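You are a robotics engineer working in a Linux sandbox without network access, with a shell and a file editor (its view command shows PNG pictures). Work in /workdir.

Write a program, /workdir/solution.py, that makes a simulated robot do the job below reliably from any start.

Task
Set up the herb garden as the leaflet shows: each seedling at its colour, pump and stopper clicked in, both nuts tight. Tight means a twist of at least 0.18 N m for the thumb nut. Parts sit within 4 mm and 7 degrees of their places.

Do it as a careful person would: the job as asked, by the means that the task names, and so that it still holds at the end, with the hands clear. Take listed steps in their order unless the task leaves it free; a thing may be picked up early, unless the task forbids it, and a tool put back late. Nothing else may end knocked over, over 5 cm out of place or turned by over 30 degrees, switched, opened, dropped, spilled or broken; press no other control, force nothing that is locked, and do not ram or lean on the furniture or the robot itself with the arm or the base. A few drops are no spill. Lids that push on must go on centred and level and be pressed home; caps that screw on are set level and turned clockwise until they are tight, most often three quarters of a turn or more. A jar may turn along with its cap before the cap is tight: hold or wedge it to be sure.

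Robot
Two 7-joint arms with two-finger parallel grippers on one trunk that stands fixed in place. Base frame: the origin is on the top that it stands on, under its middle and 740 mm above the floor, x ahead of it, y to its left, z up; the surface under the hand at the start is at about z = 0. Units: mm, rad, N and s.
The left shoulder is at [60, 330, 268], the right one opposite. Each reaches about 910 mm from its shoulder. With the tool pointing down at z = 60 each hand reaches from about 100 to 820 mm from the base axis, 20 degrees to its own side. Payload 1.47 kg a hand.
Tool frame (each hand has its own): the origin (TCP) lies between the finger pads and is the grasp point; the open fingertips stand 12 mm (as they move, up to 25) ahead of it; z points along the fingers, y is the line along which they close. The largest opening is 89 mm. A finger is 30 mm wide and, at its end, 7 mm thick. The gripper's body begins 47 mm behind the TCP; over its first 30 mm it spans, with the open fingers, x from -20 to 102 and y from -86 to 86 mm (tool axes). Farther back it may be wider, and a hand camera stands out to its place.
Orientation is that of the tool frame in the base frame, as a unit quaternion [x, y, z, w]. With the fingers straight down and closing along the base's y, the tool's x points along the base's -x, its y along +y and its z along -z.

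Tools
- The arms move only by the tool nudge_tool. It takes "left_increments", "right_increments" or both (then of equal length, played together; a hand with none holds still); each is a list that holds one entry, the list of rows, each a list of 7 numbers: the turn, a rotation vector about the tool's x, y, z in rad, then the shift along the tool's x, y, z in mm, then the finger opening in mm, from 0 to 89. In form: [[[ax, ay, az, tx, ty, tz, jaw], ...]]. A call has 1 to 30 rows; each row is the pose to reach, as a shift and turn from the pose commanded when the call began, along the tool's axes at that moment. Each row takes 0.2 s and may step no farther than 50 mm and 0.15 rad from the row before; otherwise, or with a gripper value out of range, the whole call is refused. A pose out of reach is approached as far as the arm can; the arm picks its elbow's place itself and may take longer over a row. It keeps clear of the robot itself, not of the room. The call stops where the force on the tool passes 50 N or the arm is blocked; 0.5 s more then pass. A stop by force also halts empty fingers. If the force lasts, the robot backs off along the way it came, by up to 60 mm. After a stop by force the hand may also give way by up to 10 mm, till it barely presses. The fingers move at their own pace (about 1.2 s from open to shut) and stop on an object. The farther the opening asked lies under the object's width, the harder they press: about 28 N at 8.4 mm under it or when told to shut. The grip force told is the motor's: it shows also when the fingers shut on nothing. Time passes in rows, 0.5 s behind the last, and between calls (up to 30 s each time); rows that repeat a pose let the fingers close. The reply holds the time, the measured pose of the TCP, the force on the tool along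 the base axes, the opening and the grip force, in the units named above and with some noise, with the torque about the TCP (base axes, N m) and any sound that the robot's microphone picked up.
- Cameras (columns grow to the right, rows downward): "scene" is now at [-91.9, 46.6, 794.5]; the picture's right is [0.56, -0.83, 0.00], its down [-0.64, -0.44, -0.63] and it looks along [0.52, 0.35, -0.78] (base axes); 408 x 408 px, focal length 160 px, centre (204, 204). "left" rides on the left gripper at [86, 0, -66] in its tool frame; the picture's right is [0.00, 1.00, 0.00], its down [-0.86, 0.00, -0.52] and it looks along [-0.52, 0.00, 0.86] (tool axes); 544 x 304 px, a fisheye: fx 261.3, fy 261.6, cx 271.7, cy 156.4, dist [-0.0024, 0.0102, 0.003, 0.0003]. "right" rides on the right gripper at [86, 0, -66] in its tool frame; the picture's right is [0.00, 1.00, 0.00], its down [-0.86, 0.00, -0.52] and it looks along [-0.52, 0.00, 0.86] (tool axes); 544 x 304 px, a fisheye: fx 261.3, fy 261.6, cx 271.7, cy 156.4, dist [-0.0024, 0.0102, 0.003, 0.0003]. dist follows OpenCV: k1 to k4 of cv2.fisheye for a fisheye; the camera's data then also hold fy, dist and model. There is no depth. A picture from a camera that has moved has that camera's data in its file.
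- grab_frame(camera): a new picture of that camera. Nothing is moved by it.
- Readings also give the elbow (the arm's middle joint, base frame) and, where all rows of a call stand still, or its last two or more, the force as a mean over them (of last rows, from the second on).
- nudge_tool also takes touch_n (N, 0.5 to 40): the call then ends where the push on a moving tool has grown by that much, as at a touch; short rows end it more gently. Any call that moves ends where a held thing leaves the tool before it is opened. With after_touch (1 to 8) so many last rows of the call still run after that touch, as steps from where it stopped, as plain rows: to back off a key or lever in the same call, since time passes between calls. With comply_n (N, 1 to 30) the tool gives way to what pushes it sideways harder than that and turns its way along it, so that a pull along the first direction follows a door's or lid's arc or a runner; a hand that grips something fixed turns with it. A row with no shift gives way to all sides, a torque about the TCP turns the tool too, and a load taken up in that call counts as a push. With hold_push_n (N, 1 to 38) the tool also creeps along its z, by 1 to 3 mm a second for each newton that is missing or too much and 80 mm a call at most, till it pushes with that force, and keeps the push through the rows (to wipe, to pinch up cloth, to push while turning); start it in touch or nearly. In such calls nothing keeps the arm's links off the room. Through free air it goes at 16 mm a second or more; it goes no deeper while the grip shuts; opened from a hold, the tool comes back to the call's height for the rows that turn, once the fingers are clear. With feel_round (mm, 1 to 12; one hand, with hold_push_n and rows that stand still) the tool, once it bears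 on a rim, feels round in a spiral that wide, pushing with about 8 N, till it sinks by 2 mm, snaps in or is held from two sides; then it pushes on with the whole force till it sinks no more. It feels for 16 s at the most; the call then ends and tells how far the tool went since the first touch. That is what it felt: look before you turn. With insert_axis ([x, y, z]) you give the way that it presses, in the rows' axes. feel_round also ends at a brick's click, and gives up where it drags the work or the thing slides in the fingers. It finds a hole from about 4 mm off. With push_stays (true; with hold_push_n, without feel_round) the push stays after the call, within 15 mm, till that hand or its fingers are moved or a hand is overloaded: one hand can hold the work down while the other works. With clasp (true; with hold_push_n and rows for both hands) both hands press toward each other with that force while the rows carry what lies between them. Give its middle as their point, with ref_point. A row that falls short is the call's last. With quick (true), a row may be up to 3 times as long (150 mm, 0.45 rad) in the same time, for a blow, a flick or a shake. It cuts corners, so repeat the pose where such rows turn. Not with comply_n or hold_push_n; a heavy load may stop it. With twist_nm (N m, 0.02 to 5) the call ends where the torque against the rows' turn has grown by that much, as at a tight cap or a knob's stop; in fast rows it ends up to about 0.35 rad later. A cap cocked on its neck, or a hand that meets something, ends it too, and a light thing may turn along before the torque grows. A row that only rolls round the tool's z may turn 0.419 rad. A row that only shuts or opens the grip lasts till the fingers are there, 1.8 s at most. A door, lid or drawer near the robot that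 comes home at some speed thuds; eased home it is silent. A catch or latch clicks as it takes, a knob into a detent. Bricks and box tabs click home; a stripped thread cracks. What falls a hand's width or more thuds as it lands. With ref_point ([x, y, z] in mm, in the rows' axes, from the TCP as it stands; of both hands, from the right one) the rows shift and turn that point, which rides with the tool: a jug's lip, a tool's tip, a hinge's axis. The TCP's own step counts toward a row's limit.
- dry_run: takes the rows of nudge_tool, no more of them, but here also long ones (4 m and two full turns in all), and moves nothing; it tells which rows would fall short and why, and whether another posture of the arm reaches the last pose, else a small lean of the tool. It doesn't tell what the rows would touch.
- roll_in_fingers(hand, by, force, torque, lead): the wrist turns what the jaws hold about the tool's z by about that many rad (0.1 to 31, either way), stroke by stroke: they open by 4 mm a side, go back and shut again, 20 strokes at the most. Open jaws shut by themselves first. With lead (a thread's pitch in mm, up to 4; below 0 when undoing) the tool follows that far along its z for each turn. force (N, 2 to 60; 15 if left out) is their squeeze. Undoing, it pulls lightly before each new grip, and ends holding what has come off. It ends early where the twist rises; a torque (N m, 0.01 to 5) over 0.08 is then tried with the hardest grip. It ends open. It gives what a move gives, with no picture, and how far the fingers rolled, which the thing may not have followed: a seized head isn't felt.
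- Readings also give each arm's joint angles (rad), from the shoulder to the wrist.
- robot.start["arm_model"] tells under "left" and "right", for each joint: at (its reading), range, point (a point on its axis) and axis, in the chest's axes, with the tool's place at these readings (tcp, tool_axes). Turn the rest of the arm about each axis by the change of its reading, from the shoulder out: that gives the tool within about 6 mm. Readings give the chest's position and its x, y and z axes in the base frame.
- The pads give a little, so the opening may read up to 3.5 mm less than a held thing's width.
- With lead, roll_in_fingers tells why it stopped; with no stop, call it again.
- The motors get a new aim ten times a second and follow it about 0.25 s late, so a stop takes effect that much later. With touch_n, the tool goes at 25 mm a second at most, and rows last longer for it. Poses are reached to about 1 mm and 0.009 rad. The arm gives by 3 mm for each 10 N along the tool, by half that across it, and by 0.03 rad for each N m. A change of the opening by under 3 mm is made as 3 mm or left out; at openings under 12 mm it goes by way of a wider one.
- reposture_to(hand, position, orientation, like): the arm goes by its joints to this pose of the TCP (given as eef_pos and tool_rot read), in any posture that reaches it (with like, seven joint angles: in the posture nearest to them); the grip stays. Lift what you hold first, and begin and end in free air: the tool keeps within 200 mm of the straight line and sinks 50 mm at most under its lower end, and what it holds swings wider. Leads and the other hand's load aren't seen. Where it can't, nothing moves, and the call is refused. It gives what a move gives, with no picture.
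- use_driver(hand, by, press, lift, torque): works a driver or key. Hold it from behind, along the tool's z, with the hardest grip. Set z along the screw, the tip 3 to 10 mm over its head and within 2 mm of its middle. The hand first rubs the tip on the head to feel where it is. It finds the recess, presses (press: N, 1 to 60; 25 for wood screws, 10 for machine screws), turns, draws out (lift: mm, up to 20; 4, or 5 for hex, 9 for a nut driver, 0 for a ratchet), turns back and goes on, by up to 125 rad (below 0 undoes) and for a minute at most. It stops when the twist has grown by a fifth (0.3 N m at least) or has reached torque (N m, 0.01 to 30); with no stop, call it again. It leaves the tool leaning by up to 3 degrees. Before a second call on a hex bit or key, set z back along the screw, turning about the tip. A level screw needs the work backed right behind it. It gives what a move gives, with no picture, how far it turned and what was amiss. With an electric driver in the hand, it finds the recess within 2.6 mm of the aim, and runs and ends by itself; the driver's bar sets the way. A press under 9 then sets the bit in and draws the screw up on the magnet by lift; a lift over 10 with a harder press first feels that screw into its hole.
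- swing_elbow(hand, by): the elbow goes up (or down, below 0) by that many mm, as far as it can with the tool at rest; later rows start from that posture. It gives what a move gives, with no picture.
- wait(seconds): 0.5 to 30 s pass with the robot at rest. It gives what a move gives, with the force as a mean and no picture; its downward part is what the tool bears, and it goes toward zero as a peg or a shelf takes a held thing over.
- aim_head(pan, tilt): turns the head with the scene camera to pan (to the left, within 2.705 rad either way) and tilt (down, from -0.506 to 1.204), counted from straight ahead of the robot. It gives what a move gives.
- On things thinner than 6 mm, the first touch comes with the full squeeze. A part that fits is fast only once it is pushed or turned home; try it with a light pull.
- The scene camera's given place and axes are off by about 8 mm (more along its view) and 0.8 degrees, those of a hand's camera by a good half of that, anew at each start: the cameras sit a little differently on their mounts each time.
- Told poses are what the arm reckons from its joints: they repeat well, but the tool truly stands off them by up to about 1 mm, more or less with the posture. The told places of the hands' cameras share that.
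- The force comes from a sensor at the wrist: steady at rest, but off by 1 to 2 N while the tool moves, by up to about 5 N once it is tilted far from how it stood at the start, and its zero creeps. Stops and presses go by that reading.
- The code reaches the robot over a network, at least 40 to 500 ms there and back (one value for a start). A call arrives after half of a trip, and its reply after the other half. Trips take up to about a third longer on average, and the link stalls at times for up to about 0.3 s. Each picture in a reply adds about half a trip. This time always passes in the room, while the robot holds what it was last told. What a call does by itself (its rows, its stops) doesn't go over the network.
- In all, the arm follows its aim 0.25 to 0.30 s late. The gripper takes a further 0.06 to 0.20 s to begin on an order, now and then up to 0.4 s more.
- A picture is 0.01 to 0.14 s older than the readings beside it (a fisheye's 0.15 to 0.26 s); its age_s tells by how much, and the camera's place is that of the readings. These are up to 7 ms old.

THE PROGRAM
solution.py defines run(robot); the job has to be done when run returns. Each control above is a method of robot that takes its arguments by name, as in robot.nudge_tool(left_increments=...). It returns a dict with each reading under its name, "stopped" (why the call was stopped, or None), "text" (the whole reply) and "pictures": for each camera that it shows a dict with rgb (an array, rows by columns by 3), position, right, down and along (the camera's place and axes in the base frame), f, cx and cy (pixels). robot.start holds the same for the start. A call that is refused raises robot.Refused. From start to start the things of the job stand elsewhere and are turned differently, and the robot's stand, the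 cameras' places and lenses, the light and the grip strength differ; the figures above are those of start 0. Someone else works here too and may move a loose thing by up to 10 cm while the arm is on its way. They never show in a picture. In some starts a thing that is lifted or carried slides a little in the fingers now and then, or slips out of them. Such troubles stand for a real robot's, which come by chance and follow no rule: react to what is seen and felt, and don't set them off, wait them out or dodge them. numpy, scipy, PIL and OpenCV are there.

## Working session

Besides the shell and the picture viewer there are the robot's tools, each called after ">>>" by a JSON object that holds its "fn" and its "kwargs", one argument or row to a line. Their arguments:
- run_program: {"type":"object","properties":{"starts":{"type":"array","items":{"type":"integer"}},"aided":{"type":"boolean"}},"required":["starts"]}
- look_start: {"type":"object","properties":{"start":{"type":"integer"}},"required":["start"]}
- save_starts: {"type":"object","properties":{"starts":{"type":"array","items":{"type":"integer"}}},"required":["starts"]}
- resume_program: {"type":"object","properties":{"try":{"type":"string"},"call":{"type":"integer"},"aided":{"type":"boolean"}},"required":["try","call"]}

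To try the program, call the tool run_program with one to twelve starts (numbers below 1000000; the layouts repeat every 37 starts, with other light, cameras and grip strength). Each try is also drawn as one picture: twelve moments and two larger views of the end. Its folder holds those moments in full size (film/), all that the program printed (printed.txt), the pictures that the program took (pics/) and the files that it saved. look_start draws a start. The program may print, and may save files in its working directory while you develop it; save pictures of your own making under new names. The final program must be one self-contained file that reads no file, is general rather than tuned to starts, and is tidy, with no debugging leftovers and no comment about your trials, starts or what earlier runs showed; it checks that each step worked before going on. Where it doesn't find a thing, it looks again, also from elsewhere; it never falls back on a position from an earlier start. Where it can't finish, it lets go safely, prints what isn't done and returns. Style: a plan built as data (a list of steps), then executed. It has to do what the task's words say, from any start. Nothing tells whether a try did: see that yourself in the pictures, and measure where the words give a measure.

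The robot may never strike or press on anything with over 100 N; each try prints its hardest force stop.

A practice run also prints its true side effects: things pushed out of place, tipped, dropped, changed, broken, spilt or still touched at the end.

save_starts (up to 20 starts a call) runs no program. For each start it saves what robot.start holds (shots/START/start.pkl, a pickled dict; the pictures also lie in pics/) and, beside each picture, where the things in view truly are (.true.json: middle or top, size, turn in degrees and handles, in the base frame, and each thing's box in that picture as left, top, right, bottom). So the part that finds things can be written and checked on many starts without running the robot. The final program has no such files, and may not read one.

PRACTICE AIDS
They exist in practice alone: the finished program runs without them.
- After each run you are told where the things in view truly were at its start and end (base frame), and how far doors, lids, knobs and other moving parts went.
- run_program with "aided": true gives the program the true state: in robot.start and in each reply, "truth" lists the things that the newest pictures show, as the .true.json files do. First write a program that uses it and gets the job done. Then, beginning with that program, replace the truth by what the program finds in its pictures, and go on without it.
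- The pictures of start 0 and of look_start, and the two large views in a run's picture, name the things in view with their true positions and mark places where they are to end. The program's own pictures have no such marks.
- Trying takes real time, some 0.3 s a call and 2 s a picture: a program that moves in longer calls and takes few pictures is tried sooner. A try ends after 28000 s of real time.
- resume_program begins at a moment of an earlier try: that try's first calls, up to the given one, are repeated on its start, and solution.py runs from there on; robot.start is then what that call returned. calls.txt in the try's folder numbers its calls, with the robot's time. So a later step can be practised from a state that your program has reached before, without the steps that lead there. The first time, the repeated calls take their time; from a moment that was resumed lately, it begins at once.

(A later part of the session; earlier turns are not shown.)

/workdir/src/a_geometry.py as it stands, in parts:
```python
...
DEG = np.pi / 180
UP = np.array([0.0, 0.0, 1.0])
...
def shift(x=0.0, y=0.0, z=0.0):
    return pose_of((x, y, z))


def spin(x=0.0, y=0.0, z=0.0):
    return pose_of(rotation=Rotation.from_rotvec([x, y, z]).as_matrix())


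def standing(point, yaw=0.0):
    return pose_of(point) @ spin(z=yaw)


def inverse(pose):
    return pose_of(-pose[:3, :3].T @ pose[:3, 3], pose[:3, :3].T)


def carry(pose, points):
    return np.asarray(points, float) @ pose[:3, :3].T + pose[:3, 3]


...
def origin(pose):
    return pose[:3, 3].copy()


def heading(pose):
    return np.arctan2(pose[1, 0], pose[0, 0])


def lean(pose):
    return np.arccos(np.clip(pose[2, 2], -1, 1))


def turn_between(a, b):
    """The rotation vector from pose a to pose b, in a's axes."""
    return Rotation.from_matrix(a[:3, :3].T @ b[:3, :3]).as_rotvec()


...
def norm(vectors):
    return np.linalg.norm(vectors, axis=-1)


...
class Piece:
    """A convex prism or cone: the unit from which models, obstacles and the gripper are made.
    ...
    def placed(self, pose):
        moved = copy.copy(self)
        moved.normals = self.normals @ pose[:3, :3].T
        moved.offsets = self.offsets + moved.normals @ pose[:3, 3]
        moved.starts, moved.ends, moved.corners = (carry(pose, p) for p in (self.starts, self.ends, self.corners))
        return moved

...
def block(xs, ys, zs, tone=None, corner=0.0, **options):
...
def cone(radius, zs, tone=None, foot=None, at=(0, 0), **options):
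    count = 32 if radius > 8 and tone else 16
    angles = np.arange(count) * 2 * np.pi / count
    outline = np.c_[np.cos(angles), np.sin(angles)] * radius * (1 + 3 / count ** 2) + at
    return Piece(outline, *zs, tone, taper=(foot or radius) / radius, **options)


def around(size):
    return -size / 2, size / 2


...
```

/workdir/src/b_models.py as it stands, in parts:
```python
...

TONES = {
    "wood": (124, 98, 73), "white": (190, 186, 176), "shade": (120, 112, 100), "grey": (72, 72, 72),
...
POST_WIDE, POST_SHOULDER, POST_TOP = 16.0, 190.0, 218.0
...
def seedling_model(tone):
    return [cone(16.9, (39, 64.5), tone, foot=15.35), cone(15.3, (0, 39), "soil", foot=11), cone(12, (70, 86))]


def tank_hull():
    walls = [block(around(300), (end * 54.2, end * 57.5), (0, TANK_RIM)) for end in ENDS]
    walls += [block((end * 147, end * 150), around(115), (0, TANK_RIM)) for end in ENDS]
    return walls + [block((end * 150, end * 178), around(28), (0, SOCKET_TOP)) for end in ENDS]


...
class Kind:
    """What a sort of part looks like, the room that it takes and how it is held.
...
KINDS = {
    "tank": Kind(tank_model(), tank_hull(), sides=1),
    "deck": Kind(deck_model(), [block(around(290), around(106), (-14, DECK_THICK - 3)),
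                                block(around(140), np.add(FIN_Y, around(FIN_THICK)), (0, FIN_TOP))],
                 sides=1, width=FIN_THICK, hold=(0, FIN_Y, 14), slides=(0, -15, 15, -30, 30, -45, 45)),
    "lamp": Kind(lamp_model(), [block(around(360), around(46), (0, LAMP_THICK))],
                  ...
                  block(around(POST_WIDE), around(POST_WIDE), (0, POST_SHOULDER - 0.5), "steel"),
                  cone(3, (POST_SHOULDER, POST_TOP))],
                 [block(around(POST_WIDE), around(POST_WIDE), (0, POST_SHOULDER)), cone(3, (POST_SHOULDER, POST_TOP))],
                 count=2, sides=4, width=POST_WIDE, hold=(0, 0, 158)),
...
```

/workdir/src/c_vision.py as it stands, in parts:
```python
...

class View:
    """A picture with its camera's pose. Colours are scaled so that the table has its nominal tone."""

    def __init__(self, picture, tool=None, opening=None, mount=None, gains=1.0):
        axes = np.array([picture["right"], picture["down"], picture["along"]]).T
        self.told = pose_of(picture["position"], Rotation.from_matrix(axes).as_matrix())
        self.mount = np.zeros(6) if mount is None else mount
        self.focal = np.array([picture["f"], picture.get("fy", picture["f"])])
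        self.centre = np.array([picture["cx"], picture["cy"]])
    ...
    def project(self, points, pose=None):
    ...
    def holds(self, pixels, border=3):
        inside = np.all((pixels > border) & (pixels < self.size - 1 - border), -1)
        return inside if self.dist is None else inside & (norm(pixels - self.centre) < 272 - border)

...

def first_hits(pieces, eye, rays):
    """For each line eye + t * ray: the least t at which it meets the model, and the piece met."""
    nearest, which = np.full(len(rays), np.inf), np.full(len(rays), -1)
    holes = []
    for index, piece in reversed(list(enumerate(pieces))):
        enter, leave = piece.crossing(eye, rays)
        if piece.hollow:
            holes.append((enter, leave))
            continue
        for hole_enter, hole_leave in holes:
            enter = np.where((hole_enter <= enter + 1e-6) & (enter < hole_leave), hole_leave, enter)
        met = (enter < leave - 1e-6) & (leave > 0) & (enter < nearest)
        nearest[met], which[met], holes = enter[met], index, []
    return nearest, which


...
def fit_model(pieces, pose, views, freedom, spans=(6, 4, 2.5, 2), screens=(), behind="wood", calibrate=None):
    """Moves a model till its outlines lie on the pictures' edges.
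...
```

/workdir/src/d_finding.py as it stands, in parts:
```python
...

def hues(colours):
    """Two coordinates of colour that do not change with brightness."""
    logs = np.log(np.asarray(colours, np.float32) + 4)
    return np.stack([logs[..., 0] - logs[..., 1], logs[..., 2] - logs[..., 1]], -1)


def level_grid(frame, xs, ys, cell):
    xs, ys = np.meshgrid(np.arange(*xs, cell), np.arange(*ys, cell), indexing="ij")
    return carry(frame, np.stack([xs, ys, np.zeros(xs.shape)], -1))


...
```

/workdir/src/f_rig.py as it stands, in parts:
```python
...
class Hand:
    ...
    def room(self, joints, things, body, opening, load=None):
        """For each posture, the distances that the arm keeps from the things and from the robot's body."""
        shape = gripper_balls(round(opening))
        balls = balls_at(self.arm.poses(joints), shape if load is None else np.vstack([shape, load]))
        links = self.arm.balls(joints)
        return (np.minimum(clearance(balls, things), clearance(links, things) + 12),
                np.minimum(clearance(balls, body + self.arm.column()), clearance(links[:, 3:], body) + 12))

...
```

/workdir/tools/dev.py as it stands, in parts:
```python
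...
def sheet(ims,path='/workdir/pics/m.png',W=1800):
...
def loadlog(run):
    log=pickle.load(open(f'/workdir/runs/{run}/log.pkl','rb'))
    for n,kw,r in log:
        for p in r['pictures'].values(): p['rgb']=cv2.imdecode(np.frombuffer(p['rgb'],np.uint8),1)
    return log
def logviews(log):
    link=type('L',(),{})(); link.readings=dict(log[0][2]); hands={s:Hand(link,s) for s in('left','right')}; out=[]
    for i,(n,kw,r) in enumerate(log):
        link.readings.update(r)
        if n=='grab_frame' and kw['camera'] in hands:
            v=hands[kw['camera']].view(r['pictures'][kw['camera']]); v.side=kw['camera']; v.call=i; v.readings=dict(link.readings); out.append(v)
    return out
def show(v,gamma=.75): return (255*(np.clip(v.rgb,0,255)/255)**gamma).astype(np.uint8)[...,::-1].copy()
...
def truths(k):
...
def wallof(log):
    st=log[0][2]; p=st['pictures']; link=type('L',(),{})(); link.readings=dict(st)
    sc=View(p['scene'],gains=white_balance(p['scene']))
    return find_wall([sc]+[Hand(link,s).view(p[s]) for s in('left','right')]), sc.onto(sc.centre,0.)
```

View /workdir/pics/m.png

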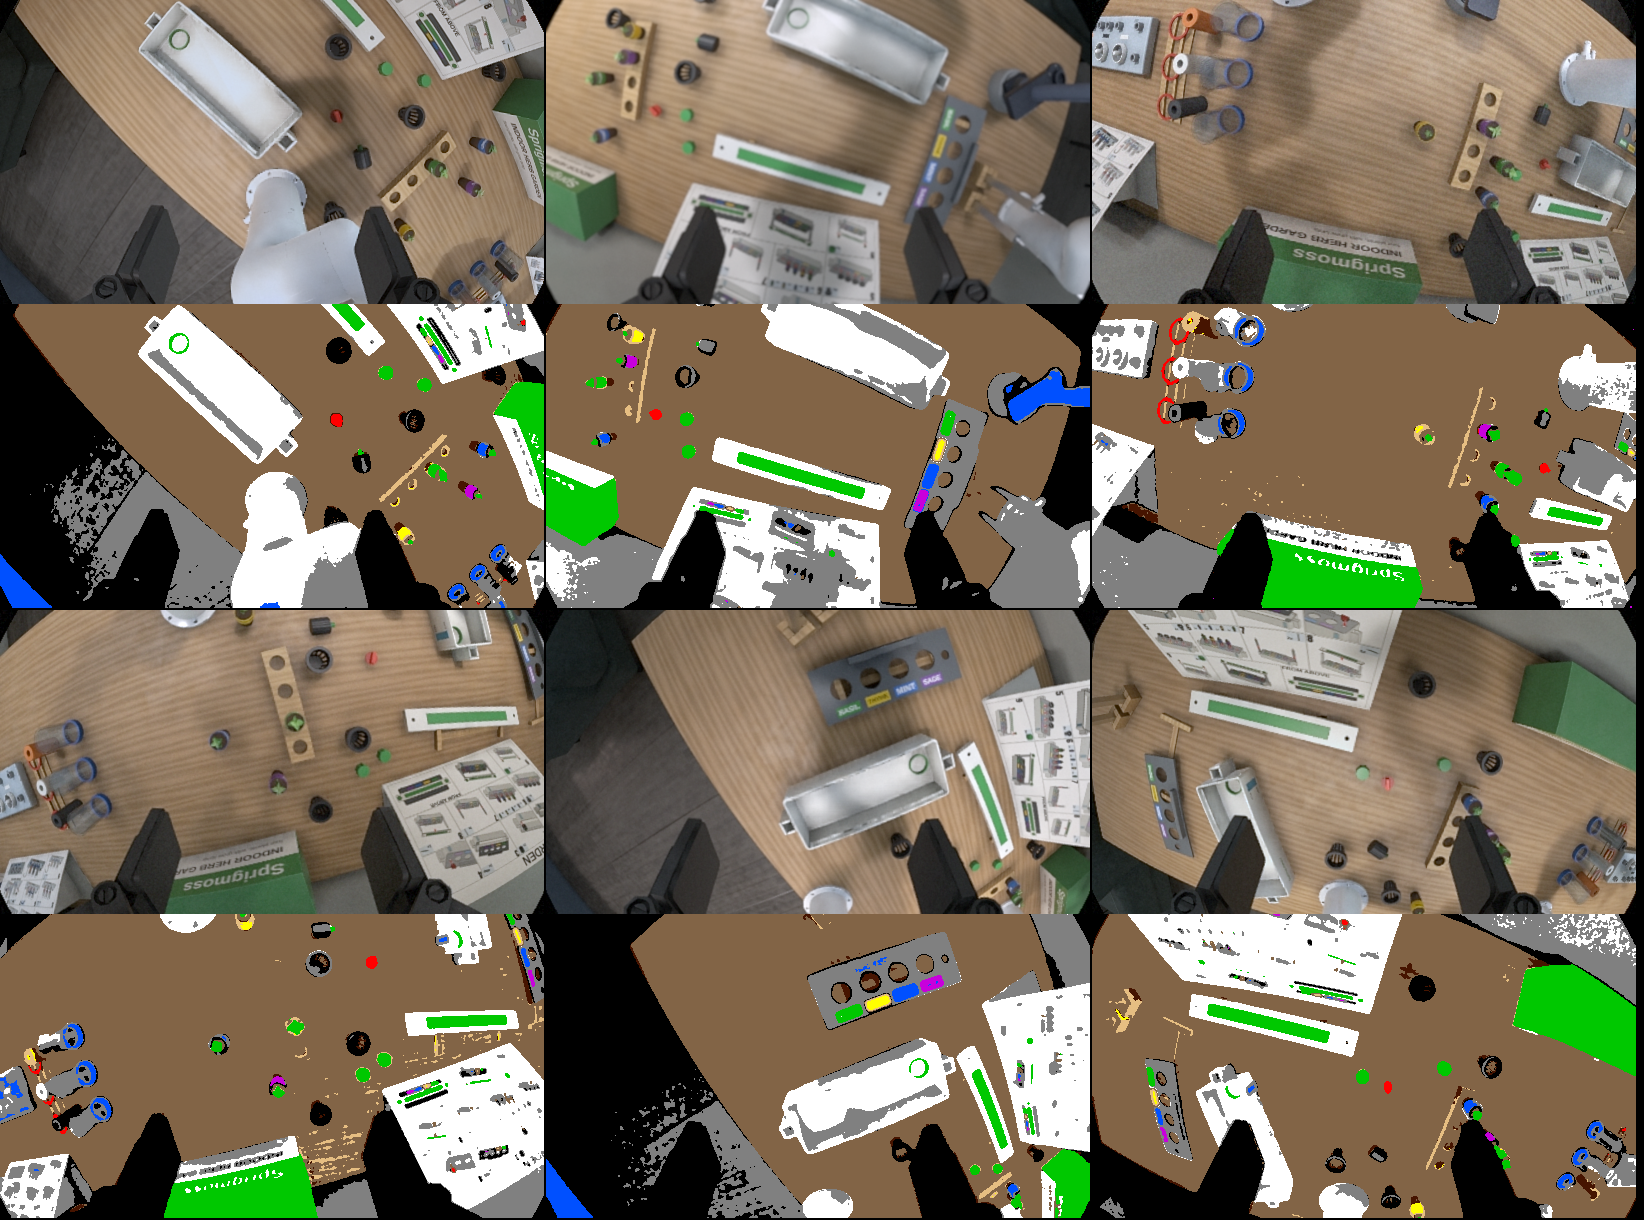

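```bash
cd /workdir && python3 - <<'E'
import re
s=open('src/b_models.py').read()
a=s.index('TONES = {'); b=s.index('HERBS = ')
s=s[:a]+'''SHADES = {
    "wood": [(124, 98, 73), (80, 62, 45), (165, 135, 105)],
    "pine": [(150, 116, 68), (105, 80, 45)],
    "white": [(195, 196, 192), (140, 140, 138)],
    "grey": [(72, 75, 79), (100, 101, 105)],
    "black": [(32, 30, 28), (16, 15, 14)],
    "green": [(63, 115, 68), (46, 62, 32), (75, 98, 56), (117, 149, 121)],
    "yellow": [(160, 134, 45), (104, 80, 24)],
    "blue": [(47, 53, 75), (125, 140, 187)],
    "purple": [(62, 40, 60), (153, 128, 185)],
    "red": [(145, 52, 43), (85, 35, 28)],
    "soil": [(34, 23, 14)],
}
TONES = {"shade": (120, 114, 107), "steel": (100, 92, 85), **{tone: shades[0] for tone, shades in SHADES.items()}}
LOOKS = {"white": ("white", "grey"), "grey": ("grey", "black"), "black": ("black", "grey"),
         "steel": ("white", "grey"), "soil": ("soil", "black"), "shade": ("white", "grey")}
WOOD = np.array(TONES["wood"], float)

'''+s[b:]
s=s.replace('''def tank_hull():''','''def leaflet_model():
    slope = spin(y=-np.pi / 3)
    return [block((0, 297), around(420), (-1, 0), "white", pose=slope),
            *(block((x, x + 30), around(420), (-2, -1), "white", pose=slope, drawn=False) for x in (0, 130, 267))]


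def tank_hull():''')
s=s.replace('''    "tank": Kind(''','''    "leaflet": Kind(leaflet_model(), [Piece([(-5, 0), (200, 0), (155, 264), (145, 264)], *around(430), pose=spin(x=np.pi / 2))],
                    sides=1),
    "carton": Kind([block(around(126), around(388), (152, 153), "green")], [block(around(136), around(400), (0, 160))], sides=2),
    "tank": Kind(''')
s=s.replace('''cone(12, (70, 86))]''','''cone(9, (70, 86), "green", drawn=False)]''')
s=s.replace('''cone(3, (POST_SHOULDER, POST_TOP))],
                 [block''','''cone(3, (POST_SHOULDER, POST_TOP), "steel", drawn=False)],
                 [block''')
open('src/b_models.py','w').write(s)

s=open('src/d_finding.py').read()
a=s.index('def hues('); b=s.index('def level_grid')
h=s[a:b]; s=s[:a]+s[b:]
s+='''

class Chart:
    """What several views together say about a level grid of places."""

    def __init__(self, views, frame, xs, ys, cell):
        self.views, self.frame, self.cell = views, frame, cell
        self.grid = level_grid(frame, xs, ys, cell)
        self.layers = {}

    def layer(self, height):
        """For each place at a height and each tone: the weight of the views that show this tone there."""
        height = round(height / 6) * 6
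        if height not in self.layers:
            points = self.grid + height * UP
            votes = np.zeros((len(SHADES) + 1, points[..., 0].size), np.float32)
            for view in self.views:
                nearness = np.minimum(450 / norm(points - origin(view.pose)), 2) ** 3
                votes[view.tones_at(points).ravel(), np.arange(votes.shape[1])] += nearness.ravel()
            self.layers[height] = dict(zip(SHADES, votes.reshape(-1, *points.shape[:2])))
        return self.layers[height]

    def evidence(self, tone, height):
        """From 1 where the views agree on the tone to -1 where they see the table."""
        votes = self.layer(height)
        pro, contra = sum(votes[look] for look in LOOKS.get(tone, [tone])), votes["wood"] + votes["pine"]
        return (pro - contra) / (0.75 * (pro + contra) + 0.25 * sum(votes.values()) + 0.05)

    def stencil(self, corners, size, margin=0.0):
        stencil = np.zeros((size, size), np.uint8)
        outline = cv2.convexHull(np.int32((corners[:, 1::-1] / self.cell + size // 2) * 16))
        cv2.fillConvexPoly(stencil, outline, 255, shift=4)
        if margin:
            cv2.polylines(stencil, [outline], True, 255, round(2 * margin / self.cell), shift=4)
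        return stencil.astype(np.float32)

    def scores(self, pieces):
        """How well the pieces would explain the views with their origin at each place."""
        def mean(evidence, stencil):
            return cv2.filter2D(evidence, -1, stencil / stencil.sum(), borderType=cv2.BORDER_CONSTANT)

        corners = np.vstack([piece.corners for piece in pieces])
        size = 2 * int((norm(corners[:, :2]).max() + 30) / self.cell) + 1
        marks = []
        for piece in pieces:
            low, high = piece.corners[:, 2].min(), piece.corners[:, 2].max()
            if piece.tone and high - low < 55:
                stencil = self.stencil(piece.corners, size)
                marks.append((min(np.count_nonzero(stencil) * self.cell ** 2, 1200) ** 0.5,
                              self.evidence(piece.tone, max((low + high) / 2, high - 12)), stencil))
        inside = sum(weight * mean(evidence, stencil) for weight, evidence, stencil in marks) / sum(m[0] for m in marks)
        rim = self.stencil(corners, size, 20) - self.stencil(corners, size, 6)
        return np.maximum(inside, 0) * (1 - mean(marks[0][1], rim)) / 2

    def peaks(self, kind, rest, count):
        """The likeliest poses of a kind of part that lies in the attitude rest."""
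        sides = kind.sides if lean(rest) < 0.1 else 1
        reach = max(norm(carry(rest, piece.corners)[:, :2]).max() for piece in kind.model)
        yaws = np.arange(0, 2 * np.pi / sides, min(12 / reach, 0.4)) if sides else [0.0]
        scores = np.array([self.scores([piece.placed(spin(z=yaw) @ rest) for piece in kind.model]) for yaw in yaws])
        best = scores.max(0)
        cells = np.argwhere((best == ndimage.maximum_filter(best, int(max(reach, 30) / self.cell))) & (best > 0.05))
        cells = sorted(map(tuple, cells), key=lambda cell: -best[cell])[:count]
        return [(best[cell], standing(self.grid[cell], heading(self.frame) + yaws[scores[:, cell[0], cell[1]].argmax()]) @ rest)
                for cell in cells]
'''
open('src/d_finding.py','w').write(s)
s=open('src/c_vision.py').read()
s=s.replace('class View:',h+'''def features(colours):
    colours = np.asarray(colours, np.float32)
    return np.concatenate([hues(colours), 0.25 * np.log(colours[..., 1:2] + 4)], -1)


class View:''')
s=s.replace('''

def first_hits(''','''
    @functools.cached_property
    def tones(self):
        """For each pixel the index of its tone in SHADES, or -1 where it shows nothing of the room."""
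        samples = features([shade for shades in SHADES.values() for shade in shades])
        owners = np.repeat(np.arange(len(SHADES)), [len(shades) for shades in SHADES.values()])
        likeness = features(cv2.GaussianBlur(self.rgb, (0, 0), 0.7)) @ samples.T - 0.5 * np.sum(samples ** 2, 1)
        tones = owners[likeness.argmax(-1)].astype(np.int16)
        tones[~self.holds(np.indices(self.size).T, 0)] = -1
        for pieces, place in self.screens:
            for piece in pieces:
                cv2.fillConvexPoly(tones, cv2.convexHull(np.int32(self.project(carry(place, piece.corners)))), -1)
        return tones

    def tones_at(self, points):
        columns, rows = np.moveaxis(np.clip(self.project(points) + 0.5, 0, self.size - 1).astype(int), -1, 0)
        return self.tones[rows, columns]


def first_hits(''')
open('src/c_vision.py','w').write(s)
E
cat > /tmp/a.py <<'E'
exec(open('tools/dev.py').read())
import time
for run in('0','6','17','23','34','35'):
    log=loadlog('013_start'+run); vs=logviews(log); T=truths(int(run)); W,mid=wallof(log); yc=carry(inverse(W),mid)[1]
    t0=time.time(); C=Chart(vs,W,(-900,-20),(yc-800,yc+800),4.); line=''
    for n,k in KINDS.items():
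        rests=[np.eye(4)]
        if n=='pump': rests.append(shift(18,0,17)@spin(y=-np.pi/2))
        if n in('deck','lamp'): rests=[shift(z=12)]
        if n=='post': rests=[shift(z=6)]
        pk=sorted([p for r in rests for p in C.peaks(k,r,k.count+2)],key=lambda p:-p[0])[:k.count+2]
        line+=f' {n}:'
        for s,P in pk:
            tt=[(norm(origin(Q)-origin(P)),turn_between(P,Q)) for b,Q,t in T if b==n]
            if tt:
                d,a=min(tt,key=lambda x:x[0]); line+=f' {s:.2f}'+(f'*{d:.0f}'+(f'/{norm(a)/DEG:.0f}' if k.sides or n=='pump' else '') if d<30 else '')
            else: line+=f' {s:.2f}'+(str((carry(inverse(W),origin(P))[:2]-(0,yc)).round())+f'{(heading(P)-heading(W))/DEG:.0f}' if s==pk[0][0] else '')
    print(run,round(time.time()-t0,1),line)
E
python3 /tmp/a.py
```

```text
0 10.3  leaflet: 0.47[-220.   60.]-6 0.46 0.36 carton: 0.46[ -96. -516.]0 tank: 0.51*3/0 0.31 0.31 deck: 0.37*21/0 0.36 0.34 lamp: 0.55*4/179 0.32 0.28 post: 0.69 0.65 0.65 0.61 pump: 0.54 0.52 0.48*11/13 stopper: 0.70[-472.  -32.]46 basket: 0.68*3 0.60*4 0.52*5 0.50 0.48 0.47 nut: 0.74*4 0.70*3 0.57 0.49 basil: 0.34 0.32 0.29 thyme: 0.21 0.19 0.17 mint: 0.28 0.19 0.19 sage: 0.21 0.19 0.17
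6 9.8  leaflet: 0.51[-68. -28.]-176 0.48 0.45 carton: 0.25[ -92. -528.]17 tank: 0.52*4/2 0.35 0.30 deck: 0.34 0.34*26/3 0.34 lamp: 0.54*3/179 0.32 0.31 post: 0.66 0.63 0.59*3/92 0.59 pump: 0.45 0.45 0.45*27/118 stopper: 0.75[-332. -364.]46 basket: 0.68*3 0.48 0.46 0.45*5 0.44 0.44 nut: 0.79*4 0.76*5 0.58 0.47 basil: 0.20 0.19 0.19 thyme: 0.18 0.18 0.18 mint: 0.23*7 0.22 0.22 sage: 0.18 0.18 0.18
17 9.8  leaflet: 0.51[-232.  256.]5 0.46 0.37 carton: 0.44[-100. -364.]3 tank: 0.39*12/1 0.30 0.29 deck: 0.35 0.34 0.34 lamp: 0.52*4/179 0.36 0.27 post: 0.73 0.72 0.65 0.63 pump: 0.54 0.52 0.51 stopper: 0.22[-416.   16.]46 basket: 0.65*4 0.54*6 0.50 0.46 0.43 0.42 nut: 0.72*3 0.52 0.51 0.48*4 basil: 0.29 0.26 0.26 thyme: 0.22 0.18 0.18 mint: 0.24 0.22 0.22 sage: 0.22 0.18 0.18
23 9.6  leaflet: 0.41[-680.   20.]91 0.41 0.38 carton: 0.31[-180. -564.]169 tank: 0.31*8/0 0.27 0.25 deck: 0.43*20/1 0.34 0.34 lamp: 0.47*4/1 0.30 0.26 post: 0.78 0.70 0.67 0.62 pump: 0.42 0.42 0.40 stopper: 0.54[-488. -152.]46 basket: 0.53*3 0.52*1 0.47 0.47*3 0.43*3 0.42 nut: 0.66*4 0.59 0.59*3 0.55 basil: 0.22 0.19 0.19 thyme: 0.19 0.19 0.18 mint: 0.23 0.23 0.19 sage: 0.19 0.19 0.18
34 9.9  leaflet: 0.53[-508.  268.]85 0.53 0.47 carton: 0.19[ -88. -352.]0 0.15 tank: 0.51*10/1 0.26 0.26 deck: 0.40*17/2 0.34 0.33 lamp: 0.59*3/180 0.31 0.25 post: 0.71 0.64 0.63 0.62 pump: 0.54 0.45 0.44 stopper: 0.21[-508.  -88.]115 basket: 0.51 0.51 0.51*4 0.50 0.46 0.45 nut: 0.61 0.60*5 0.48 0.46 basil: 0.30 0.21 0.21 thyme: 0.19 0.18 0.18 mint: 0.24 0.23 0.20 sage: 0.19 0.18 0.18
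35 9.9  leaflet: 0.49[-212.  224.]-3 0.40 0.38 carton: 0.40[-108. -368.]-181 tank: 0.48*3/0 0.27 0.27 deck: 0.46*18/4 0.36 0.34 lamp: 0.52*6/179 0.29 0.28 post: 0.72 0.66 0.63 0.60 pump: 0.60 0.56 0.53 stopper: 0.59*4/176 basket: 0.75*4 0.60*5 0.59 0.55*4 0.52 0.50 nut: 0.81*4 0.73*5 0.59 0.49 basil: 0.33 0.25 0.24 thyme: 0.33 0.20 0.17 mint: 0.33 0.23*6 0.22 sage: 0.33 0.20 0.17
```

```bash
cd /workdir && python3 - <<'E'
s=open('src/d_finding.py').read()
a=s.index('        marks = []'); b=s.index('    def peaks')
s=s[:a]+'''        marks = []
        for piece in pieces:
            low, high = piece.corners[:, 2].min(), piece.corners[:, 2].max()
            if piece.tone not in (None, "shade", "soil") and high - low < 55:
                stencil = self.stencil(piece.corners, size)
                marks.append((min(np.count_nonzero(stencil) * self.cell ** 2, 1200) ** 0.5,
                              self.evidence(piece.tone, max((low + high) / 2, high - 12)), stencil))
        inside = sum(weight * np.log(np.maximum(mean(evidence, stencil), 0) + 0.03) for weight, evidence, stencil in marks)
        rim = self.stencil(corners, size, 22) - self.stencil(corners, size, 8)
        return np.exp(inside / sum(mark[0] for mark in marks)) * ((1 - mean(marks[0][1], rim)) / 2) ** 3

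'''+s[b:]
s=s.replace("(best > 0.05)","(best > 0.02)")
open('src/d_finding.py','w').write(s)
E
sed -i 's/(-900,-20)/(-830,-50)/' /tmp/a.py; python3 /tmp/a.py
```

```text
0 9.7  leaflet: 0.22[-218.   60.]-6 0.16 0.13 carton: 0.17[-114. -512.]175 0.03 0.03 tank: 0.33*4/3 0.13 0.12 deck: 0.26*23/0 0.06 0.06 lamp: 0.52*6/179 0.07 0.07 post: 0.43 0.40 0.37 0.34 pump: 0.51*1/10 0.30*24/137 0.26 stopper: 0.64[-470.  -32.]46 0.03 0.03 basket: 0.63*2 0.49*4 0.45*4 0.21*5 0.19 0.19 nut: 0.71*6 0.67*6 0.30 0.20 basil: 0.25 0.23 0.21 thyme: 0.08 0.08 0.07 mint: 0.08 0.08 0.08 sage: 0.08 0.07 0.07
6 9.1  leaflet: 0.35[-506.  -28.]-187 0.31 0.18 carton: 0.08[-178. -560.]-202 0.03 0.03 tank: 0.28*2/2 0.14 0.11 deck: 0.24*23/2 0.07 0.07 lamp: 0.37*3/179 0.06 0.05 post: 0.51*5/92 0.48*4/92 0.41 0.33 pump: 0.44*4/5 0.30 0.30*27/118 stopper: 0.75[-330. -364.]46 0.03 0.03 basket: 0.69*5 0.47*6 0.37*5 0.35*8 0.22 0.20 nut: 0.81*7 0.79*2 0.31 0.31 basil: 0.26*5 0.20 0.15 thyme: 0.08 0.07 0.07 mint: 0.35*5 0.08 0.07 sage: 0.16*6 0.08 0.07
17 9.2  leaflet: 0.21[-230.  256.]8 0.18 0.17 carton: 0.12[-102. -348.]179 0.03 0.03 tank: 0.16*14/1 0.11 0.11 deck: 0.22*20/3 0.08 0.07 lamp: 0.32*7/177 0.09 0.07 post: 0.44 0.40 0.29 0.27 pump: 0.33 0.32 0.31 stopper: 0.12[-418.   16.]46 0.03 0.03 basket: 0.61*3 0.48*6 0.24 0.22*6 0.18*8 0.18 nut: 0.63*4 0.51*4 0.29 0.29 basil: 0.20 0.20*7 0.14 thyme: 0.09 0.07 0.06 mint: 0.09 0.07 0.06 sage: 0.22*7 0.09 0.07
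23 9.3  leaflet: 0.19[-618.  136.]-94 0.14 0.11 carton: 0.13[-182. -568.]169 0.03 0.03 tank: 0.11 0.10 0.10*3/4 deck: 0.32*18/1 0.06 0.06 lamp: 0.29*7/2 0.06 0.06 post: 0.69 0.56 0.39 0.35 pump: 0.29 0.28 0.26 stopper: 0.48[-490. -156.]160 0.03 0.03 basket: 0.51*2 0.49*5 0.46*2 0.44*1 0.15 0.14 nut: 0.62*2 0.60*2 0.34 0.28 basil: 0.14 0.10*5 0.10 thyme: 0.09 0.07 0.07 mint: 0.09 0.07 0.07 sage: 0.09 0.07 0.07
34 9.9  leaflet: 0.37[-586.  276.]85 0.29 0.25 carton: 0.05[-118. -108.]3 0.05 0.04 tank: 0.31*11/1 0.12 0.09 deck: 0.29*15/2 0.08 0.07 lamp: 0.53*4/180 0.06 0.05 post: 0.43 0.40*7/78 0.40 0.37 pump: 0.26 0.19 0.19*20/125 stopper: 0.19[-510.  -88.]92 0.03 0.03 basket: 0.51*5 0.30*9 0.30*4 0.29 0.24 0.23 nut: 0.55*1 0.35*6 0.29 0.27 basil: 0.27 0.22*4 0.20 thyme: 0.11 0.07 0.07 mint: 0.27*5 0.09 0.09 sage: 0.08 0.08 0.07*5
35 10.0  leaflet: 0.32[-210.  220.]-1 0.21 0.17 carton: 0.15[-118. -364.]0 0.03 0.03 tank: 0.22*3/0 0.10 0.08 deck: 0.35*16/4 0.09 0.07 lamp: 0.39*3/179 0.09 0.07 post: 0.55 0.44*5/131 0.43 0.35 pump: 0.40*8/16 0.31*23/105 0.30 stopper: 0.53*5/161 0.03 0.03 basket: 0.66*6 0.57*4 0.47*5 0.39*4 0.27 0.21 nut: 0.78*5 0.74*4 0.30 0.21 basil: 0.19 0.19*3 0.18 thyme: 0.08 0.08 0.07 mint: 0.30*6 0.08 0.07 sage: 0.13*4 0.08 0.08
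```

```bash
cd /workdir && python3 - <<'E'
s=open('src/c_vision.py').read()
a=s.index('        for pieces, place in self.screens:\n            for piece in pieces:\n                cv2.fillConvexPoly'); b=s.index('def first_hits(')
s=s[:a]+'''        for pieces, place in self.screens:
            tones[self.silhouette(pieces, place)] = -1
        return tones

    def showing(self, tone):
        return np.isin(self.tones, [list(SHADES).index(look) for look in LOOKS.get(tone, [tone])])

    def silhouette(self, pieces, pose):
        mask = np.zeros(self.rgb.shape[:2], np.uint8)
        for piece in pieces:
            points = carry(pose, np.linspace(piece.starts, piece.ends, 5).reshape(-1, 3))
            points = points[carry(inverse(self.pose), points)[:, 2] > 10]
            if len(points):
                cv2.fillConvexPoly(mask, cv2.convexHull(np.int32(self.project(points) + 0.5)), 1)
        return mask > 0


'''+s[b:]
open('src/c_vision.py','w').write(s)
s=open('src/b_models.py').read()
s=s.replace('''LOOKS = {"white": ("white", "grey"), "grey": ("grey", "black"), "black": ("black", "grey"),
         "steel": ("white", "grey"), "soil": ("soil", "black"), "shade": ("white", "grey")}''','''LOOKS = {"wood": ("wood", "pine"), "white": ("white", "grey"), "shade": ("white", "grey"), "steel": ("white", "grey"),
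         "grey": ("grey", "black"), "black": ("black", "grey"), "soil": ("soil", "black", "grey")}''')
open('src/b_models.py','w').write(s)
s=open('src/d_finding.py').read()
a=s.index('class Chart'); b=s.index('    def stencil')
s=s[:a]+'''class Chart:
    """What several views together say about a level grid of places."""

    def __init__(self, views, frame, xs, ys, cell):
        self.views, self.frame, self.cell = views, frame, cell
        self.grid = level_grid(frame, xs, ys, cell)
        self.claimed = [np.zeros(view.tones.shape, bool) for view in views]
        self.layer, self.evidence = functools.cache(self.layer), functools.cache(self.evidence)

    def claim(self, kind, pose):
        """Takes the pixels that a known thing explains out of the evidence."""
        for view, claimed in zip(self.views, self.claimed):
            covered = cv2.dilate(np.uint8(view.silhouette(kind.hull, pose)), np.ones((7, 7))) > 0
            for tone in {piece.tone for piece in kind.model if piece.tone}:
                claimed |= covered & view.showing(tone)
        self.evidence.cache_clear()

    def layer(self, height):
        """For each view: the pixels of the places at a height and the weights of their votes."""
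        points, layer = self.grid + height * UP, []
        for view in self.views:
            pixels = view.project(points)
            columns, rows = np.moveaxis(np.clip(pixels + 0.5, 0, view.size - 1).astype(int), -1, 0)
            nearness = np.minimum(450 / norm(points - origin(view.pose)), 2) ** 3
            layer.append(((rows, columns), np.float32(nearness * view.holds(pixels, 1) * (view.tones[rows, columns] >= 0))))
        return layer

    def evidence(self, tone, height):
        """From 1 where the views agree on a tone at a height to -1 where they see the table."""
        votes, total = 0, 0.05
        for view, claimed, (pixels, weight) in zip(self.views, self.claimed, self.layer(height)):
            alike = cv2.dilate(np.uint8(view.showing(tone) & ~claimed), cv2.getStructuringElement(cv2.MORPH_ELLIPSE, (5, 5)))
            vote = np.where(alike, np.float32(1), -np.float32(view.showing("wood")))[pixels]
            votes, total = votes + weight * vote, total + weight * (0.25 + 0.75 * np.abs(vote))
        return votes / total

'''+s[b:]
s=s.replace("max((low + high) / 2, high - 12))","6 * round(max((low + high) / 2, high - 12) / 6))").replace("size, 22) - self.stencil(corners, size, 8)","size, 26) - self.stencil(corners, size, 12)").replace("0) + 0.03)","0) + 0.01)")
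open('src/d_finding.py','w').write(s)
E
cat > /tmp/a.py <<'E'
exec(open('tools/dev.py').read())
import time
ims=[]
for run in('0','6','17','23','34','35'):
    log=loadlog('013_start'+run); vs=logviews(log); T=truths(int(run)); W,mid=wallof(log); yc=carry(inverse(W),mid)[1]
    t0=time.time(); C=Chart(vs,W,(-830,-50),(yc-750,yc+750),4.); line=''
    for n in 'lamp deck tank carton leaflet stopper thyme mint sage basket pump nut basil post'.split():
        k=KINDS[n]; rests=[np.eye(4)]
        if n=='pump': rests.append(shift(18,0,17)@spin(y=-np.pi/2))
        if n in('deck','lamp'): rests=[shift(z=12)]
        if n=='post': rests=[shift(z=6)]
        pk=sorted([p for r in rests for p in C.peaks(k,r,k.count+2)],key=lambda p:-p[0])[:k.count+2]
        line+=f' {n}:'
        for s,P in pk:
            tt=[(norm(origin(Q)-origin(P)),turn_between(P,Q)) for b,Q,t in T if b==n]
            d=99
            if tt: d,a=min(tt,key=lambda x:x[0])
            line+=f' {s:.2f}'+(f'*{d:.0f}'+(f'/{norm(a)/DEG:.0f}' if k.sides==1 or n=='pump' else '') if d<30 else '')
            if d>=30 and s>=pk[:k.count][-1][0]: line+=str((carry(inverse(W),origin(P))[:2]-(0,yc)).round().astype(int))
        for s,P in pk[:k.count]: C.claim(k,P)
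    print(run,round(time.time()-t0,1),line)
E
python3 /tmp/a.py
```

```text
0 8.9  lamp: 0.78*5 0.09 0.07 deck: 0.45*7/0 0.04 0.04 tank: 0.40*5/3 0.11 0.06 carton: 0.18[-114 -518] leaflet: 0.23[-218   54] 0.15 0.14 stopper: 0.88[-474  -34] thyme: 0.06*7 0.05 0.05 mint: 0.22*7 0.08 0.05 sage: 0.32*3 0.07 0.05 basket: 0.79*3 0.79*6 0.47*2 0.31*6 0.23 0.18 pump: 0.78*3/10 0.26*27/137 0.12 nut: 0.90*5 0.90*7 0.15 0.13 basil: 0.64*5 0.16 0.15 post: 0.73*5 0.72*5 0.44 0.31
6 8.7  lamp: 0.52*5 0.04 0.04 deck: 0.30*16/3 0.05 0.05 tank: 0.40*7/2 0.05 0.05 carton: 0.09[-166 -550] leaflet: 0.29[-66 -30] 0.17 0.15 stopper: 0.91[-330 -366] thyme: 0.05[-378 -526] 0.05 0.03*5 mint: 0.15[-210 -190] 0.14*9 0.05 sage: 0.50*5 0.13 0.03 basket: 0.86*6 0.81*4 0.77*1 0.75*5 0.63 0.24 pump: 0.81*2/5 0.44 0.18 nut: 0.91*3 0.90*6 0.08 0.08 basil: 0.13[-198 -134] 0.10 0.06 post: 0.64*3 0.48*6 0.45 0.39
17 9.0  lamp: 0.40*9 0.08 0.05 deck: 0.44*16/3 0.06 0.06 tank: 0.25*14/1 0.13 0.13 carton: 0.13[-130 -446] leaflet: 0.22[-234  258] 0.17 0.16 stopper: 0.61[-414   14] 0.04 thyme: 0.05[-386 -114] 0.04 0.04 mint: 0.23*9 0.06 0.05 sage: 0.45*8 0.04 0.02 basket: 0.73*5 0.67*8 0.55*9 0.45*4 0.23 0.23 pump: 0.51*12/7 0.26*23/90 0.11 nut: 0.82*6 0.77*4 0.11 0.11 basil: 0.14[-202  146] 0.10 0.08 post: 0.38[-266  -90] 0.33*8 0.28 0.24
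23 10.0  lamp: 0.51*2 0.05 0.05 deck: 0.49*1/1 0.07 0.04 tank: 0.13*7/4 0.07 0.06 carton: 0.13[-186 -550] leaflet: 0.16[-706  134] 0.16 0.10 stopper: 0.88[-490 -154] 0.02 thyme: 0.05[-414 -474] 0.04 0.04 mint: 0.05[-510   22] 0.05 0.05 sage: 0.27*9 0.05 0.05 basket: 0.79*3 0.76*2 0.73*4 0.68*1 0.14 0.13 pump: 0.61*4/10 0.25*23/123 0.15 nut: 0.80*3 0.80*1 0.49 0.14 basil: 0.69*5 0.14 0.10 post: 0.51*3 0.43[-394 -646] 0.42*1 0.39
34 10.6  lamp: 0.55*5 0.05 0.04 deck: 0.48*8/2 0.07 0.07 tank: 0.51*13/1 0.09 0.05 carton: 0.05[-150 -418] 0.05 0.05 leaflet: 0.29[-586  286] 0.28 0.26 stopper: 0.53[-510  -86] thyme: 0.04[-274 -182] 0.03 0.03 mint: 0.11*5 0.07 0.07 sage: 0.14*7 0.05 0.03 basket: 0.71*6 0.65*6 0.49*1 0.46*3 0.25 0.18 pump: 0.49*15/6 0.19*19/125 0.17 nut: 0.70*2 0.67*8 0.19 0.08 basil: 0.12[-210   78] 0.12 0.09 post: 0.73*5 0.68*8 0.36 0.35
35 9.5  lamp: 0.45*5 0.07 0.05 deck: 0.63*12/4 0.07 0.05 tank: 0.28*6/3 0.13 0.07 carton: 0.13[-118 -358] leaflet: 0.36[-214  218] 0.24 0.13 stopper: 0.87*4 0.06 0.05 thyme: 0.09*2 0.05 0.05 mint: 0.60*5 0.06 0.05 sage: 0.41*4 0.07 0.04 basket: 0.80*7 0.75*2 0.74*2 0.58*3 0.27 0.23 pump: 0.75*7/7 0.36 0.16 nut: 0.91*2 0.90*4 0.47 0.12 basil: 0.63*2 0.17 0.13 post: 0.89[-274  606] 0.88*3 0.35 0.31
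```

```bash
cd /workdir && cat > /tmp/b.py <<'E'
exec(open('tools/dev.py').read())
col={"wood":(130,100,70),"pine":(230,190,130),"white":(255,255,255),"grey":(128,128,128),"black":(0,0,0),"green":(0,200,0),"yellow":(255,255,0),"blue":(0,80,255),"purple":(200,0,220),"red":(255,0,0),"soil":(70,20,0)}
lut=np.array([col[k] for k in SHADES]+[(0,255,255)],np.uint8)
ims=[]
for run in('0','6','17','23','34','35'):
    log=loadlog('013_start'+run); vs=logviews(log); T=truths(int(run))
    for b,P,t in T:
        if b in('thyme','mint'):
            for v in vs:
                c=origin(P)+UP*50; p=v.project(c)
                if v.holds(p,16) and norm(c-origin(v.pose))<650:
                    x,y=p.astype(int); f=lambda im:cv2.resize(im[y-16:y+16,x-16:x+16],None,fx=3,fy=3,interpolation=cv2.INTER_NEAREST)
                    ims.append(np.vstack([f(show(v)),f(lut[v.tones][...,::-1])]))
sheet(ims,W=1400)
E
python3 /tmp/b.py
```

```text
(no output)
```

View /workdir/pics/m.png

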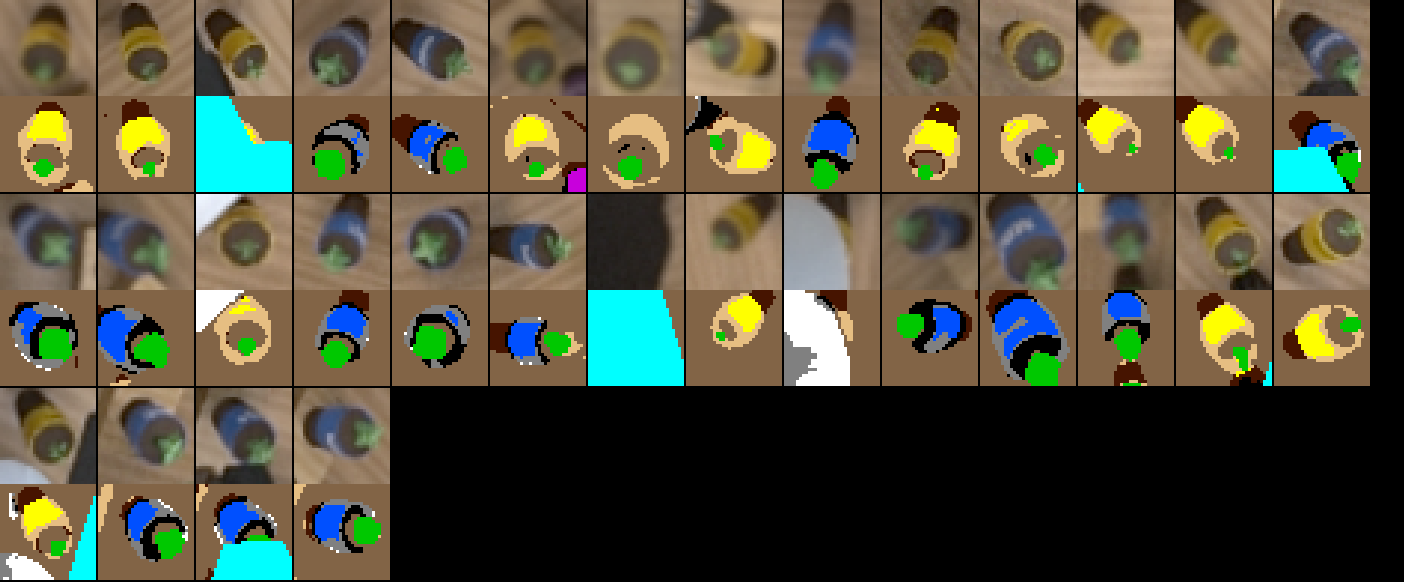

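```bash
cd /workdir && python3 - <<'E'
s=open('src/b_models.py').read()
s=s.replace('''    "pine": [(150, 116, 68), (105, 80, 45)],\n''','').replace('"yellow": [(160, 134, 45), (104, 80, 24)]','"yellow": [(160, 134, 45), (104, 80, 24), (105, 80, 42)]').replace('"blue": [(47, 53, 75), (125, 140, 187)]','"blue": [(47, 53, 75), (62, 66, 83), (125, 140, 187)]')
s=s.replace('"wood": ("wood", "pine"), ','').replace('"grey": ("grey", "black")','"grey": ("grey", "black", "blue")').replace('"steel": ("white", "grey")','"steel": ("white", "grey", "blue")')
s=s.replace('''[block(around(126), around(388), (152, 153), "green")]''','''[block(around(126), around(388), (0, 1), "white", drawn=False),
                    block(around(126), around(388), (152, 153), "green", drawn=False),
                    block(around(126), around(388), (0, 153), "green")]''')
open('src/b_models.py','w').write(s)
s=open('src/d_finding.py').read()
s=s.replace("def peaks(self, kind, rest, count):","def peaks(self, kind, rest, count, yaws=None):").replace("        yaws = np.arange(0, 2","        if yaws is None:\n            yaws = np.arange(0, 2")
open('src/d_finding.py','w').write(s)
s=open('/tmp/a.py').read()
s=s.replace("C.peaks(k,r,k.count+2)","C.peaks(k,r,k.count+2,np.arange(-12,13,2)*DEG if n in('leaflet','carton') else None)").replace("for s,P in pk[:k.count]: C.claim(k,P)","""for s,P in pk[:k.count]:
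            if n in('leaflet','carton'):
                f=fit_model(k.model,P,vs,np.array([30,30,0,0,0,.1]),spans=(14,10,6,4,3)); line+=f' fit{(carry(inverse(W),origin(f.pose))[:2]-(0,yc)).round()}{(heading(f.pose)-heading(W))/DEG:.0f} q{f.quality:.2f}'; P=f.pose
            if s>.08: C.claim(k,P)""")
open('/tmp/a.py','w').write(s)
E
python3 /tmp/a.py
```

```text
0 7.0  lamp: 0.78*5 0.09 0.08 deck: 0.53*7/0 0.06 0.05 tank: 0.40*5/3 0.11 0.08 carton: 0.23[-102 -526] 0.04 fit[ -95. -515.]-0 q0.48 leaflet: 0.22[-222   54] 0.14 0.14 fit[-221.   56.]-5 q0.68 stopper: 0.88[-474  -34] thyme: 0.49*5 0.09 0.07 mint: 0.40*2 0.09 0.06 sage: 0.36*3 0.07 0.04 basket: 0.79*3 0.79*6 0.47*2 0.30*6 0.23 0.18 pump: 0.79*4/10 0.26*27/137 0.12 nut: 0.90*5 0.90*7 0.15 0.12 basil: 0.60*5 0.16 0.15 post: 0.72*5 0.72*5 0.46 0.36
6 7.2  lamp: 0.52*5 0.04 0.04 deck: 0.40*16/2 0.05 0.05 tank: 0.39*7/2 0.05 0.05 carton: 0.08[ -74 -618] 0.04 0.02 fit[ -67. -678.]4 q0.51 leaflet: 0.16[-214  -34] 0.12 0.10 fit[-207.  -32.]4 q0.53 stopper: 0.91[-330 -366] thyme: 0.30*4 0.05 0.04 mint: 0.65*9 0.20 0.05 sage: 0.52*5 0.16 0.05 basket: 0.86*6 0.81*4 0.77*1 0.75*5 0.24 0.24 pump: 0.81*2/5 0.44 0.10 nut: 0.91*3 0.90*6 0.46 0.07 basil: 0.62*3 0.11 0.11 post: 0.64*3 0.48*6 0.47 0.39
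17 7.0  lamp: 0.40*9 0.08 0.05 deck: 0.47*16/3 0.07 0.06 tank: 0.25*14/1 0.13 0.13 carton: 0.28[-110 -442] 0.04 fit[ -94. -436.]1 q0.46 leaflet: 0.22[-234  258] 0.17 0.13 fit[-233.  255.]6 q0.50 stopper: 0.61[-414   14] 0.04 thyme: 0.19*3 0.04 0.04 mint: 0.28*9 0.07 0.06 sage: 0.45*8 0.04 0.04 basket: 0.73*5 0.67*8 0.55*9 0.45*4 0.23 0.23 pump: 0.51*12/7 0.26*23/90 0.11 nut: 0.77*4 0.77*6 0.44 0.11 basil: 0.55*5 0.14 0.08 post: 0.33*8 0.28[-710 -394] 0.27 0.25
23 7.1  lamp: 0.51*2 0.05 0.05 deck: 0.51*1/1 0.06 0.05 tank: 0.13*7/4 0.07 0.06 carton: 0.13[-114 -558] fit[-106. -582.]2 q0.63 leaflet: 0.16[-222   30] 0.14 0.06 fit[-227.   31.]1 q0.69 stopper: 0.88[-490 -154] 0.02 thyme: 0.41*4 0.35 0.06 mint: 0.31*6 0.08 0.06 sage: 0.31*9 0.05 0.04 basket: 0.79*3 0.76*2 0.73*4 0.68*1 0.12 0.11 pump: 0.61*4/10 0.25*23/123 0.13 nut: 0.80*3 0.79*1 0.53 0.14 basil: 0.68*5 0.14 0.10 post: 0.49*3 0.42*1 0.41 0.39
34 6.8  lamp: 0.55*5 0.07 0.05 deck: 0.55*8/2 0.08 0.07 tank: 0.51*13/1 0.09 0.05 carton: 0.05[ -62 -370] 0.04 fit[ -58. -376.]4 q0.23 leaflet: 0.29[-830  -46] 0.26 0.12 fit[-816.  -65.]5 q0.09 stopper: 0.53[-510  -86] thyme: 0.31*15 0.06 0.06 mint: 0.54*5 0.12 0.11 sage: 0.24*4 0.04 0.04 basket: 0.71*6 0.65*6 0.50*1 0.46*3 0.25 0.17 pump: 0.49*15/6 0.19*19/125 0.17 nut: 0.70*2 0.69*8 0.35 0.19 basil: 0.44*2 0.12 0.12 post: 0.73*5 0.68*8 0.35 0.32
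35 6.9  lamp: 0.45*5 0.07 0.05 deck: 0.65*12/4 0.07 0.06 tank: 0.28*6/3 0.13 0.07 carton: 0.27[-118 -498] fit[-110. -484.]-2 q0.57 leaflet: 0.37[-210  222] 0.11 0.04 fit[-215.  221.]-1 q0.64 stopper: 0.87*4 0.06 0.05 thyme: 0.48*2 0.07 0.04 mint: 0.62*5 0.09 0.08 sage: 0.41*4 0.07 0.04 basket: 0.80*7 0.75*2 0.74*2 0.58*3 0.27 0.24 pump: 0.75*7/7 0.36 0.16 nut: 0.92*2 0.89*4 0.47 0.12 basil: 0.63*2 0.17 0.13 post: 0.88[-274  606] 0.88*3 0.32 0.30
```

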